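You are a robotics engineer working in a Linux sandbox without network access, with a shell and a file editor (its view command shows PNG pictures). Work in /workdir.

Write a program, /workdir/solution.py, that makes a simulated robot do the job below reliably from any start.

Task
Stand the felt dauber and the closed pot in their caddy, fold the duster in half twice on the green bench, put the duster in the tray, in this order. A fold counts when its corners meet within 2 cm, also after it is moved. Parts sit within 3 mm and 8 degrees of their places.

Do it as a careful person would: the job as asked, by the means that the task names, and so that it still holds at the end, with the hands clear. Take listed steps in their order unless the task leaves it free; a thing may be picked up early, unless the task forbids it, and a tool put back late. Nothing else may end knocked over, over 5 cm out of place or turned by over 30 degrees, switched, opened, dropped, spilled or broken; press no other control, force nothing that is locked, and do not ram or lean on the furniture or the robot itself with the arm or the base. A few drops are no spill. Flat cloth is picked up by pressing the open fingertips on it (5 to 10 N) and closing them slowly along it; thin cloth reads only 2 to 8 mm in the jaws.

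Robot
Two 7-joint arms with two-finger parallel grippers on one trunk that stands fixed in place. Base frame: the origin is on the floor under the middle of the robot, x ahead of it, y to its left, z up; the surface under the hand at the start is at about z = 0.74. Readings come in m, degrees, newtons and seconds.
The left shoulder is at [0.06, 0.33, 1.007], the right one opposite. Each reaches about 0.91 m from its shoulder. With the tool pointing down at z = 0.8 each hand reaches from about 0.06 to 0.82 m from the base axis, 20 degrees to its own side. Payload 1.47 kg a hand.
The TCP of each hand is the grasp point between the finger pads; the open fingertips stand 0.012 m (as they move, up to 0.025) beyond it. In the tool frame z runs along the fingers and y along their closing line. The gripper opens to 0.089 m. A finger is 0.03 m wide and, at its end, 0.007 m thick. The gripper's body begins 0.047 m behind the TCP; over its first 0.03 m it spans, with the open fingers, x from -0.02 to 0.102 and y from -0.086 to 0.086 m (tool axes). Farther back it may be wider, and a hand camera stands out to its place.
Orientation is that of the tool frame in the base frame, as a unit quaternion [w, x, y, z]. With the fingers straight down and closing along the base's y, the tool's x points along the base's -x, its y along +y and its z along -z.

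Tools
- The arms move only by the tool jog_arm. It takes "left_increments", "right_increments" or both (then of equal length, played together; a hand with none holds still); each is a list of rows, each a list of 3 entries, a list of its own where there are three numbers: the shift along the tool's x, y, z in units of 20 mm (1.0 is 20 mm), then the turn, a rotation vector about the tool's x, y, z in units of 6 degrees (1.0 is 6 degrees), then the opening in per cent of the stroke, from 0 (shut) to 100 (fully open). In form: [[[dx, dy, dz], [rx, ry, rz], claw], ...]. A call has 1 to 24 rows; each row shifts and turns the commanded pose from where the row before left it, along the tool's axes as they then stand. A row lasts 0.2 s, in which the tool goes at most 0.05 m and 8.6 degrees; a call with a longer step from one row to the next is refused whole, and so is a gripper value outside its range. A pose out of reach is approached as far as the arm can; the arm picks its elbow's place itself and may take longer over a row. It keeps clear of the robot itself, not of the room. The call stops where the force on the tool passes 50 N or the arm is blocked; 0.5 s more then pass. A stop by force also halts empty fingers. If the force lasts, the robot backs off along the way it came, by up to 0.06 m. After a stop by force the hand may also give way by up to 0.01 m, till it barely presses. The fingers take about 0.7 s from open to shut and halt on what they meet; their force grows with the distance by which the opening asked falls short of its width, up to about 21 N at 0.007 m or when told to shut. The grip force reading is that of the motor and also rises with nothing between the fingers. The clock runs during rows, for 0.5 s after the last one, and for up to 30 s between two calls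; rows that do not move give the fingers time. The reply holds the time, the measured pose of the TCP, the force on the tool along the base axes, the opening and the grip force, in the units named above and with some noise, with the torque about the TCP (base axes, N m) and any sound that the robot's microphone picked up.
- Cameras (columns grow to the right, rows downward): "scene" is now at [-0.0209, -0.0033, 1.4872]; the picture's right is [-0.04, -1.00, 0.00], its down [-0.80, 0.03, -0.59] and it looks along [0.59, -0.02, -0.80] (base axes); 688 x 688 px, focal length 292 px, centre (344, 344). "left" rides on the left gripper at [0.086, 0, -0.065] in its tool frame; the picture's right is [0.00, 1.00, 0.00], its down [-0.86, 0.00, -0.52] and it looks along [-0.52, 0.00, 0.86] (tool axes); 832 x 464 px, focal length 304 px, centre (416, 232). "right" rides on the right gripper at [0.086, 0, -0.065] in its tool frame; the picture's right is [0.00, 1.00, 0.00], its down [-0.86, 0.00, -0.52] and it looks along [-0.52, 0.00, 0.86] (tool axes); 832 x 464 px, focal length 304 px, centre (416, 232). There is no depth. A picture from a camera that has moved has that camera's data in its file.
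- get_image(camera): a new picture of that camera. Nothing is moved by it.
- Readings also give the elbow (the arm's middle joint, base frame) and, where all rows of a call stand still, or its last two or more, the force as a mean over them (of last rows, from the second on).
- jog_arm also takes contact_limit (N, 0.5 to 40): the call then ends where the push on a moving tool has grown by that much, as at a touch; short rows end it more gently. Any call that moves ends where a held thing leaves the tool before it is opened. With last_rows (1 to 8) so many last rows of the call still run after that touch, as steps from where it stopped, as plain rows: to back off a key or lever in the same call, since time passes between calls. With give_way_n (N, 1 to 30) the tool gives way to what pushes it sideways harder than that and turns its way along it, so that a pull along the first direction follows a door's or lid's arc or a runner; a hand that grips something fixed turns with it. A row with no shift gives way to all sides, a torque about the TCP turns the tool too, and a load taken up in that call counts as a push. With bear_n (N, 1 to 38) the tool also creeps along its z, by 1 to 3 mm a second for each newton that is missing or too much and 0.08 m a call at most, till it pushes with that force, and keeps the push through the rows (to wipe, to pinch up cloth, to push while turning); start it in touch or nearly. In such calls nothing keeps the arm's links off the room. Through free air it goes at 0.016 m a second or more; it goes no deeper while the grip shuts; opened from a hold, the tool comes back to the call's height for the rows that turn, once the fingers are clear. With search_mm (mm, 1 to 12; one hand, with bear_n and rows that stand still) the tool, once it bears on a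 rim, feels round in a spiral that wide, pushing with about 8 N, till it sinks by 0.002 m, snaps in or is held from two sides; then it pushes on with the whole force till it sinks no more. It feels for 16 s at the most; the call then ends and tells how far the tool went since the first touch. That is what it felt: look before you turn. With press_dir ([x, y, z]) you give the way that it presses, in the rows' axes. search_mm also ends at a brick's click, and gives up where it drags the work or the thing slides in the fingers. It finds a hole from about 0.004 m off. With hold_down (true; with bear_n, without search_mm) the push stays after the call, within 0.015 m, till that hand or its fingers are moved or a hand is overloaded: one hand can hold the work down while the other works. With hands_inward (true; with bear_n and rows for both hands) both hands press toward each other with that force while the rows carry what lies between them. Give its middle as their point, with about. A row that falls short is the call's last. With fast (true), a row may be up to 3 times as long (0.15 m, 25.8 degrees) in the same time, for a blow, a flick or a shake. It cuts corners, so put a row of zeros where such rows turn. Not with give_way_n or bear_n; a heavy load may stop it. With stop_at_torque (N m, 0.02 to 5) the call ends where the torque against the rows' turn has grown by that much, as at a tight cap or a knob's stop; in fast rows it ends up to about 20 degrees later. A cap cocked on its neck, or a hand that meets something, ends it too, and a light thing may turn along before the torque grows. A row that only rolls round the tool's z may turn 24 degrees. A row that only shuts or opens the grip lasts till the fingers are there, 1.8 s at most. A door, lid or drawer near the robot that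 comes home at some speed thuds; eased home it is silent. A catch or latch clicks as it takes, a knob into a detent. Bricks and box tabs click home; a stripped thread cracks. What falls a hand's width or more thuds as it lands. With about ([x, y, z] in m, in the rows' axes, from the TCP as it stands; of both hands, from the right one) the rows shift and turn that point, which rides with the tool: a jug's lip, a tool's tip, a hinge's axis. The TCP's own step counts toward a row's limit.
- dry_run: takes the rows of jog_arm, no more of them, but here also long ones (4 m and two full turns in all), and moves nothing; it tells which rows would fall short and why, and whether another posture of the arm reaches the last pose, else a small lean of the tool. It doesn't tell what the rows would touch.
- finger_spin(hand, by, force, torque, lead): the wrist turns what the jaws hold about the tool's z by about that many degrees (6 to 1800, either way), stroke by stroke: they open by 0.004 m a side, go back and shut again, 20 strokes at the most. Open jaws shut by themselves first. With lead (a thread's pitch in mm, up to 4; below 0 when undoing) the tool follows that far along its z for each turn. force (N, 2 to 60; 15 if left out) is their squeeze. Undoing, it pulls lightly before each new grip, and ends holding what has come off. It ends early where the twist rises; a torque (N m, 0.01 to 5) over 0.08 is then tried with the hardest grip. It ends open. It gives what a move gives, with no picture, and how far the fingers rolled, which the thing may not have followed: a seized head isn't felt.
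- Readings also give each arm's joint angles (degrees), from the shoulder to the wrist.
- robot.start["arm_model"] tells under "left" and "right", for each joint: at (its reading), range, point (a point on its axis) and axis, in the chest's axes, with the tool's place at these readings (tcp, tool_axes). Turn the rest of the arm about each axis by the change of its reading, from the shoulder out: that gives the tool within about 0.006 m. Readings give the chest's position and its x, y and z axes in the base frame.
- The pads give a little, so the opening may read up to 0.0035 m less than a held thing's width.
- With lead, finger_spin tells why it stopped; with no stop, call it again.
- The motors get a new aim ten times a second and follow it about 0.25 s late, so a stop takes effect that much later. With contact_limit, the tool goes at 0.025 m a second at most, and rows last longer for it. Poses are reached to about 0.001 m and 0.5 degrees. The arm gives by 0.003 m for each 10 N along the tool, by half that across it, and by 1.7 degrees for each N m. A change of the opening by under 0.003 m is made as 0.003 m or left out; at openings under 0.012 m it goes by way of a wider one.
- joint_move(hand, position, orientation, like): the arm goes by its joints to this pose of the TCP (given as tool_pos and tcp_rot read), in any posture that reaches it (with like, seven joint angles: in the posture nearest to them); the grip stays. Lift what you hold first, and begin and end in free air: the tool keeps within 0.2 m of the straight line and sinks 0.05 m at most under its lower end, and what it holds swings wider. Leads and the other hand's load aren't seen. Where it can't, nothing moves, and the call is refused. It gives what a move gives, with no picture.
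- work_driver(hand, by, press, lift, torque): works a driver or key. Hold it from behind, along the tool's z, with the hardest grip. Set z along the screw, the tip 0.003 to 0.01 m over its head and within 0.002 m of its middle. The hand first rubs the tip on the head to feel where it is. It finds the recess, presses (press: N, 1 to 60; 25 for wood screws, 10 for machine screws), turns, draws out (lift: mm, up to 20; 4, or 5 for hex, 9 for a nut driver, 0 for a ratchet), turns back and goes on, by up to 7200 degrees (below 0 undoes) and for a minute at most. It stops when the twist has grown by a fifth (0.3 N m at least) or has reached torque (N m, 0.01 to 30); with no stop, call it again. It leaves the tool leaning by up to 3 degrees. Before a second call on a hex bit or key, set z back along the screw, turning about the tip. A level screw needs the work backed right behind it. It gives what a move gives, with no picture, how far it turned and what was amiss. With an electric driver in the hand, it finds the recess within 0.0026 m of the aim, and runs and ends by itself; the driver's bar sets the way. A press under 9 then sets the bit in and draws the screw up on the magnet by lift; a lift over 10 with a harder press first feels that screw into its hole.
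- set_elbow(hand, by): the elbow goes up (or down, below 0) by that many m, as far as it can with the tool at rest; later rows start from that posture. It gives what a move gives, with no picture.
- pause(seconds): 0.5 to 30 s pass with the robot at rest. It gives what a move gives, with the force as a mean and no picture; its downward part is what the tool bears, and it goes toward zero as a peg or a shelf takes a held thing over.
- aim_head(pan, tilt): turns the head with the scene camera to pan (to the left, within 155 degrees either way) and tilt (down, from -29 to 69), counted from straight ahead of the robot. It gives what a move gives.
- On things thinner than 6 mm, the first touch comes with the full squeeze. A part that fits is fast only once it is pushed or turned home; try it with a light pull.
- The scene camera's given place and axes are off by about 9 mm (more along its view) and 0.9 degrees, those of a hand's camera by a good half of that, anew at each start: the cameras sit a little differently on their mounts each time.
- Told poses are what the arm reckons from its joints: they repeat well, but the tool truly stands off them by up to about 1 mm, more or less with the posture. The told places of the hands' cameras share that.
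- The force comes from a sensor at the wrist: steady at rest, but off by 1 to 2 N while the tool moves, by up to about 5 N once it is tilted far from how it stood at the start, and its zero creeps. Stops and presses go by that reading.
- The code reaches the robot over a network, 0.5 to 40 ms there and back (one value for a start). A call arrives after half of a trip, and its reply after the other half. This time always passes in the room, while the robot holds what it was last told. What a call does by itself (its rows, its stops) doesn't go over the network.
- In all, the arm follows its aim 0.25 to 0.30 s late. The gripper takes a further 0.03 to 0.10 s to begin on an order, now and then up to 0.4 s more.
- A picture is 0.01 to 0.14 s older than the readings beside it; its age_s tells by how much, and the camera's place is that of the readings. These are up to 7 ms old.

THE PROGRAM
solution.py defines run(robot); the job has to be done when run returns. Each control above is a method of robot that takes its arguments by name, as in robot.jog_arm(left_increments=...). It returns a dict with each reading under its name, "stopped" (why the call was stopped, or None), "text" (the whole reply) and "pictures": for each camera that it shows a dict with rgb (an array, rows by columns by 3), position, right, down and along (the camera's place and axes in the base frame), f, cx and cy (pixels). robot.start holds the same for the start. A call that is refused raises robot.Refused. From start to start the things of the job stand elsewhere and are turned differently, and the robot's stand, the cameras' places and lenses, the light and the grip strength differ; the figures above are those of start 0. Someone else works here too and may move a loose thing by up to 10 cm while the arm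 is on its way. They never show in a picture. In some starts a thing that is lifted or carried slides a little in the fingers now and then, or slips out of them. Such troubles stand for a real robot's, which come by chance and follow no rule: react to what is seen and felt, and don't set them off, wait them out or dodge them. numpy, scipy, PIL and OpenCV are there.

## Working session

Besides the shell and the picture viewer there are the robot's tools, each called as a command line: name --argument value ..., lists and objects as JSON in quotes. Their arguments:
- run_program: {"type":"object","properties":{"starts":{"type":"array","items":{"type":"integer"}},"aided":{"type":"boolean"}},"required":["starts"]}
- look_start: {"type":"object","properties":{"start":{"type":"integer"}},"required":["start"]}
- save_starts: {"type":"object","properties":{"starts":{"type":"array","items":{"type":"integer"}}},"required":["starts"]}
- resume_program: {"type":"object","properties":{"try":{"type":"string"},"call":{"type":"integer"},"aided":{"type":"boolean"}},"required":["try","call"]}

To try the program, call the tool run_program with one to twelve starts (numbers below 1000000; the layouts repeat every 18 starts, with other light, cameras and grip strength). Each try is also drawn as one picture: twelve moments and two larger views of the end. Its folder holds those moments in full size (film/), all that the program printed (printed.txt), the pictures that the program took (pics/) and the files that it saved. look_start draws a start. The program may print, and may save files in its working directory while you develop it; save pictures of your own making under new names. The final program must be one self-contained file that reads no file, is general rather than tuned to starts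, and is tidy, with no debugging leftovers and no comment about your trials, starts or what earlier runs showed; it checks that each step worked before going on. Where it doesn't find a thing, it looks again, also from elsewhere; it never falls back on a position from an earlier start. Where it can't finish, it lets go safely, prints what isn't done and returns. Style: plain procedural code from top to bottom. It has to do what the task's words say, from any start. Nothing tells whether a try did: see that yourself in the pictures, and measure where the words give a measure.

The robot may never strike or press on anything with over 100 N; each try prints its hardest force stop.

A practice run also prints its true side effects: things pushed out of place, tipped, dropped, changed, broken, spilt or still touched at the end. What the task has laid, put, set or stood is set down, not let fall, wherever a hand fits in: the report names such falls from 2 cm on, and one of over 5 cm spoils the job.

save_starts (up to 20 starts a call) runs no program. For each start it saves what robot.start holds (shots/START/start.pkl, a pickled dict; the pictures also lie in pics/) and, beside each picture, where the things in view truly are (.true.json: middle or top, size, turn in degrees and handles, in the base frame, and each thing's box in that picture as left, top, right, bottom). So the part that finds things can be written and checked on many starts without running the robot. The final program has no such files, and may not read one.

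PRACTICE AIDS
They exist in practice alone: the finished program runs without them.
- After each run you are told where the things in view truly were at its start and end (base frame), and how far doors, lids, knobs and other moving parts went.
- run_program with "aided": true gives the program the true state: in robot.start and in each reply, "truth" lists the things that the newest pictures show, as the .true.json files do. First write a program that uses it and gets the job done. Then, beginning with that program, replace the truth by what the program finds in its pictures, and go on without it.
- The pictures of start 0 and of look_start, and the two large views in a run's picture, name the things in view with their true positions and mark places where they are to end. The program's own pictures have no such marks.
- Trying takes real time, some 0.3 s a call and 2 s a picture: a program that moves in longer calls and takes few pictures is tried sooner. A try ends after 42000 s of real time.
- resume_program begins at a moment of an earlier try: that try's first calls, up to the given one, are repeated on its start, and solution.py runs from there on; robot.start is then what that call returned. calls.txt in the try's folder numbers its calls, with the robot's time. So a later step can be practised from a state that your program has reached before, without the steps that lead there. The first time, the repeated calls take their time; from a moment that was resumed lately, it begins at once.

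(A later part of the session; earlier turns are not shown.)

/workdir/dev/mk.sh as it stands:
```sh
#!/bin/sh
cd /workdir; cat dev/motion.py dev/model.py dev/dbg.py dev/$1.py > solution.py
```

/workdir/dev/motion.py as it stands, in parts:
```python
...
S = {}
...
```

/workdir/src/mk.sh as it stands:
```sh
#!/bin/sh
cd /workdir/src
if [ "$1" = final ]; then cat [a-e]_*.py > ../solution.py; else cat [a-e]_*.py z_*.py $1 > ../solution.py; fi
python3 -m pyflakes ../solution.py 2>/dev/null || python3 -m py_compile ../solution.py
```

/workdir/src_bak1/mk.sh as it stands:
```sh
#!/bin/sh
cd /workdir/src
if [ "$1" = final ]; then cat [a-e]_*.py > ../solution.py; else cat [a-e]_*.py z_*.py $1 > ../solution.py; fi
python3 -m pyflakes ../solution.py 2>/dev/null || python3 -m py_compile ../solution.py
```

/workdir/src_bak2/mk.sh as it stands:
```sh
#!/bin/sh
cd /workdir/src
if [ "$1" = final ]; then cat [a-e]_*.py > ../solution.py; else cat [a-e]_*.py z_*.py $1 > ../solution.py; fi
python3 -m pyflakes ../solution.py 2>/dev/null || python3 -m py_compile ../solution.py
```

```bash
cd /workdir/src; cat b_sight.py
```

```text
# ---------------------------------------------------------------- seeing

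FOCAL, CENTRE = 303.6, np.array([415.5, 231.5])
CAMERA_AT = np.array([0.086, 0, -0.0645])
CAMERA_AXES = Rot.from_euler('y', -31.13, degrees=True).as_matrix() @ np.array([[0., -1, 0], [1, 0, 0], [0, 0, 1]])
# Edges of an open finger in the tool frame (mm): from, to, samples, side that is brighter.
FINGER_EDGES = [((16.25, -51.25, 9), (16.25, -51.25, -3), 8, -1), ((8.4, -58.1, -8), (8.4, -58.1, -23), 12, -1),
                ((15.57, -51, 10.29), (15.57, -48, 10.29), 5, 1), ((11, -44.4, 10.75), (-8, -44.4, 10.75), 10, 1),
                ((-14.28, -44.4, 5), (-14.28, -44.4, -21), 16, 1)]
# Colours as log(red / green), log(blue / green), log(green), less those of the green bench; and their spread.
CLAY = (0.60, -0.21, -0.15), (0.13, 0.13, 0.45)
WAX = (0.30, -0.38, 0.40), (0.10, 0.15, 0.35)
PALE = (0.24, -0.09, 0.45), (0.08, 0.10, 0.35)
WALNUT = (0.37, -0.03, -0.40), (0.10, 0.10, 0.35)
BEECH = (0.37, -0.19, 0.30), (0.09, 0.10, 0.40)
GREEN = (0, 0, 0), (0.08, 0.10, 0.80)


def turned(profile):
    """Points on a turned part with this profile (height, radius in mm)."""
    a = np.linspace(0, 2 * np.pi, 48, endpoint=False)
    return np.vstack([np.c_[r * np.cos(a), r * np.sin(a), 0 * a + h] for h, r in profile]) / 1000


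def block(length, breadth, height):
    """Points along the edges of a block that stands on the origin."""
    t = np.linspace(-0.46, 0.46, 20)
    edges = [np.c_[t, 0 * t + s] for s in (-0.5, 0.5)] + [np.c_[0 * t + s, t] for s in (-0.5, 0.5)]
    return np.vstack([np.c_[edge * [length, breadth], 0 * t + h] for edge in edges for h in (0, height)])


DAUBER = turned([(0, 10.5), (2, 12), (12.5, 12), (48, 10), (51, 8.5), (54, 5)])
# For each thing: its shape, its colour, its size across and the turn after which it looks the same.
THINGS = {'dauber': (DAUBER, PALE, 0.024, 0),
          'lying dauber': (DAUBER[:, [2, 1, 0]] + [-0.027, 0, 0.011], PALE, 0.024, 360),
          'pot': (turned([(0, 23.5), (1, 24.5), (37, 24.5), (38, 23.7)]), CLAY, 0.049, 0),
          'lid': (turned([(0, 28), (12, 28), (15, 24), (30, 9)]), CLAY, 0.056, 0),
          'caddy': (block(0.135, 0.068, 0.016), WALNUT, 0.07, 180),
          'tray': (block(0.21, 0.21, 0.03), BEECH, 0.19, 90)}
# Where the foot of each part belongs, in the caddy's axes.
SEATS = {'dauber': (0.043, 0, 0.004), 'pot': (-0.0276, 0, 0.004), 'lid': (-0.0276, 0, 0.034)}
HOLE = 0.012  # depth of the caddy's holes


def sample(image, uv):
    uv = np.asarray(uv, np.float32)
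    flat = uv.reshape(-1, uv.shape[-2], 2)
    return cv2.remap(image, flat, None, cv2.INTER_LINEAR, borderMode=cv2.BORDER_REPLICATE).reshape(uv.shape[:-1] + image.shape[2:])


def project(view, points):
    q = (points - view['at']) @ view['axes']
    return q[..., :2] / np.maximum(q[..., 2:], 1e-3) * FOCAL + CENTRE


def step_along(image, uv, normals, reach):
    """Where the image rises most steeply along each normal, and by how much."""
    s = np.arange(-reach, reach + 0.01, 0.25)
    line = uv[:, None] + normals[:, None] * s[:, None]
    rise = sample(image, line + 0.75 * normals[:, None]) - sample(image, line - 0.75 * normals[:, None])
    i, k = np.arange(len(uv)), np.clip(rise.argmax(1), 1, len(s) - 2)
    a, b, c = rise[i, k - 1], rise[i, k], rise[i, k + 1]
    return uv + normals * (s[k] + np.clip((a - c) / np.minimum(a - 2 * b + c, -1e-9) / 8, -0.25, 0.25))[:, None], b


def mounted(mount):
    return {'at': CAMERA_AT + mount[:3], 'axes': Rot.from_rotvec(mount[3:]).as_matrix() @ CAMERA_AXES}


def find_mount(rgb):
    """How a hand camera truly sits on its gripper, from where it sees the open fingers."""
    lines = [(np.linspace(a, b, n) * [1, s, 1] / 1000, s * side) for s in (1, -1) for a, b, n, side in FINGER_EDGES]
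    points = np.vstack([line for line, _ in lines])
    ahead = np.vstack([line + side * (line[1] - line[0]) / 4 for line, side in lines])

    def edges(mount):
        uv = project(mounted(mount), points)
        along = project(mounted(mount), ahead) - uv
        return uv, along[:, ::-1] * [1, -1] / np.linalg.norm(along, axis=1, keepdims=True)

    grey = cv2.GaussianBlur(rgb.astype(np.float32).mean(2), (0, 0), 0.8)
    soft = np.log(cv2.GaussianBlur(grey, (0, 0), 1.2) + 10)
    shifts = np.stack(np.meshgrid(*[np.arange(-0.016, 0.0161, 0.001)] * 3), -1).reshape(-1, 3)
    normals, scores = edges(np.zeros(6))[1], []
    for part in np.array_split(shifts, 4):
        uv = project(mounted(np.zeros(6)), points - part[:, None])
        scores.extend(np.clip(sample(soft, uv + 2.5 * normals) - sample(soft, uv - 2.5 * normals), -0.3, 0.3).mean(1))
    mount = np.r_[shifts[np.argmax(scores)], 0, 0, 0]
    for reach in (5, 3, 2):
        uv, normals = edges(mount)
        seen, rise = step_along(grey, uv, normals, reach)
        miss = lambda m: np.r_[np.clip(rise / 8, 0, 1) * ((project(mounted(m), points) - seen) * normals).sum(1), 49 * m[3:]]
        mount = least_squares(miss, mount, loss='cauchy', f_scale=0.4, x_scale=[0.001] * 3 + [0.003] * 3).x
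    return mount


def colours(rgb):
    log = np.log(cv2.GaussianBlur(rgb.astype(np.float32), (0, 0), 1.0) + 4)
    return np.dstack([log[..., 0] - log[..., 1], log[..., 2] - log[..., 1], log[..., 1]])


def like(colour, kind):
    return np.exp(-0.5 * (((colour - np.float32(kind[0])) / np.float32(kind[1])) ** 2).sum(-1))


def bench_colour(rgb):
    """The commonest colour among the least red ones."""
    pixels = colours(rgb)[::4, ::4].reshape(-1, 3)
    colour = np.median(pixels[pixels[:, 0] < np.percentile(pixels[:, 0], 10)], 0)
    for _ in range(3):
        colour = np.median(pixels[like(pixels - colour, GREEN) > 0.5], 0)
    return colour


def look(hand):
    """A new view from the hand's camera: its place, its axes and its colours."""
    picture = S['robot'].get_image(camera=hand)['pictures'][hand]
    tool = np.array([picture['right'], picture['down'], picture['along']]).T @ CAMERA_AXES.T
    camera = mounted(S[hand + ' mount'])
    return {'at': pos(hand) + tool @ camera['at'], 'axes': tool @ camera['axes'],
            'colour': colours(picture['rgb']) - S[hand + ' green']}


def chart(view, image, centre, half, z, cell):
    """An image of the view, redrawn as a map of the plane at height z; and the places of the map's cells."""
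    steps = np.arange(-half, half, cell)
    grid = np.stack(np.meshgrid(centre[0] + steps, centre[1] + steps, [z], indexing='ij'), -1)[:, :, 0]
    return cv2.remap(image, project(view, grid).astype(np.float32), None, cv2.INTER_LINEAR), grid


def placed(points, place):
    """A place is [x, y, z of the foot, turn]."""
    c, s = heading(place[3])
    return points @ np.array([[c, s, 0], [-s, c, 0], [0, 0, 1]]) + place[:3]


def outline(view, name, place):
    """The points of a thing that lie on its outline in the view, their pixels and their outward normals."""
    points = THINGS[name][0].copy()
    if abs(place[2] - BENCH - SEATS['pot'][2]) < 0.001:
        points[:, 2] = np.maximum(points[:, 2], HOLE)
    uv = project(view, placed(points, place))
    hull = cv2.convexHull(uv.astype(np.float32))[:, 0].astype(float)
    normals = (np.roll(hull, -1, 0) - hull)[:, ::-1] * [1, -1]
    normals /= np.linalg.norm(normals, axis=1, keepdims=True) + 1e-9
    beyond = uv @ normals.T - (hull * normals).sum(1)
    on = beyond.max(1) > -0.25
    return points[on], uv[on], normals[beyond[on].argmax(1)]


def pixels_per_mm(view, place):
    return FOCAL / 1000 / max((place[:3] - view['at']) @ view['axes'][:, 2], 0.03)


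def match(view, name, place):
    """How well the view shows that thing at that place, from below 0 to about 1."""
    _, uv, normals = outline(view, name, place)
    gap = 1.5 + 1.5 * pixels_per_mm(view, place)
    inside, outside = (like(sample(view['colour'], uv + s * gap * normals), THINGS[name][1]) ** 0.25 for s in (-1, 1))
    seen = (np.abs(uv - CENTRE) < CENTRE).all(1)
    score = np.mean(seen * np.minimum(inside, 2 * (inside - outside)).clip(-0.5))
    if name in ('pot', 'lid'):
        top = placed(turned([(33 if name == 'pot' else 18, 11)]), place)
        colour = sample(view['colour'], project(view, top))
        wax = np.mean(like(colour, WAX) > like(colour, CLAY))
        score *= np.clip(3 * wax if name == 'pot' else 1 - 3 * wax, 0.2, 1)
    return score


def fit(view, name, place):
    """Moves the place till the thing's outline lies on the edges of the picture."""
    free = [0, 1, 3] if THINGS[name][3] else [0, 1]
    place, scale = np.array(place, float), pixels_per_mm(view, np.array(place))
    cool = view['colour'] @ np.float32([-1, 0, -0.5 if 'dauber' in name else 0])
    for reach in (3 + 7 * scale, 2 + 3 * scale, 2.5):
        points, uv, normals = outline(view, name, place)
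        seen, rise = step_along(cool, uv, normals, reach)
        weight = np.clip(rise / 0.06, 0, 1) * (np.abs(uv - CENTRE) < CENTRE - 3).all(1)

        def miss(x):
            trial = place.copy()
            trial[free] += x[:-1]
            return np.r_[weight * (((project(view, placed(points, trial)) - seen) * normals).sum(1) + x[-1]), 2 * x[-1], 0.01 * x[:-1]]

        place[free] += least_squares(miss, np.zeros(len(free) + 1), loss='soft_l1', f_scale=0.5, x_scale=[0.001, 0.001, 1, 1][:len(free) + 1]).x[:-1]
    return place


def orient_caddy(view, place):
    """Of the caddy's two ways round, the one that puts its small hole on a dark spot, or the one known already."""
    if 'caddy' in AT:
        return np.r_[place[:3], nearest(place[3], AT['caddy'][3], 180)]
    rings = np.array([turned([(16, radius)]) + [SEATS['dauber'][0], 0, 0] for radius in (9, 17)])
    ways = [place, place + [0, 0, 0, 180]]
    return max(ways, key=lambda way: np.diff(sample(view['colour'], project(view, placed(rings, way)))[..., 2].mean(1))[0])


def find(view, name, centre, half, foot=BENCH):
    """The place of a thing within half metres of centre, or None."""
    points, colour, size, period = THINGS[name]
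    likeness = like(view['colour'], colour) ** 0.5
    if name == 'pot':
        likeness = np.maximum(likeness, like(view['colour'], WAX) ** 0.5)
    likeness, grid = chart(view, likeness, centre, half + size, foot + points[:, 2].max() / 2, 0.002)
    blob = cv2.GaussianBlur(likeness, (0, 0), size / 0.006) - 0.7 * cv2.GaussianBlur(likeness, (0, 0), size / 0.0025)
    peaks = np.argwhere((blob == cv2.dilate(blob, np.ones((9, 9)))) & (blob > 0.03) & (np.abs(grid[..., :2] - centre[:2]) < half + size / 2).all(-1))
    best = (0.5, None)
    for spot in [grid[i, j] for i, j in sorted(peaks, key=lambda p: -blob[tuple(p)])[:5]] + [centre]:
        shifts = np.arange(-3, 4) * size / 10 if period else [0]
        trials = [np.r_[spot[:2] + [dx, dy], foot, turn] for turn in range(0, max(period, 1), 15) for dx in shifts for dy in shifts]
        place = fit(view, name, fit(view, name, max(trials, key=lambda t: match(view, name, t))))
        best = max(best, (match(view, name, place), place), key=lambda b: b[0])
    return orient_caddy(view, best[1]) if name == 'caddy' and best[1] is not None else best[1]


def find_bench(view):
    """The green bench's near edge (x) and left edge (y)."""
    green, grid = chart(view, (like(view['colour'], GREEN) > 0.2).astype(np.uint8), (0.5, 0), 0.7, BENCH, 0.002)
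    green = cv2.morphologyEx(green, cv2.MORPH_OPEN, np.ones((5, 5), np.uint8))
    _, labels, stats, _ = cv2.connectedComponentsWithStats(green)
    bench = labels == 1 + stats[1:, cv2.CC_STAT_AREA].argmax()
    near = np.where(bench, grid[..., 0], 9).min(0)
    left = np.where(bench, grid[..., 1], -9).max(1)
    return np.array([np.percentile(near[near < 9], 30) + 0.008, np.percentile(left[left > -9], 70) - 0.011])
```

```bash
cd /workdir/src; cat > ../dev/b2.py <<'E'
class Over(Exception): pass
_sd = see_duster
def see_duster(*a):
    if S['reply']['time'] > 1000: raise Over
    return _sd(*a)
_dj = do_job
def do_job():
    try: return _dj()
    except Over: return 'time'
E
sh mk.sh ../dev/b2.py; cp -r /workdir/src /workdir/src_bak3
```

```text
(no output)
```

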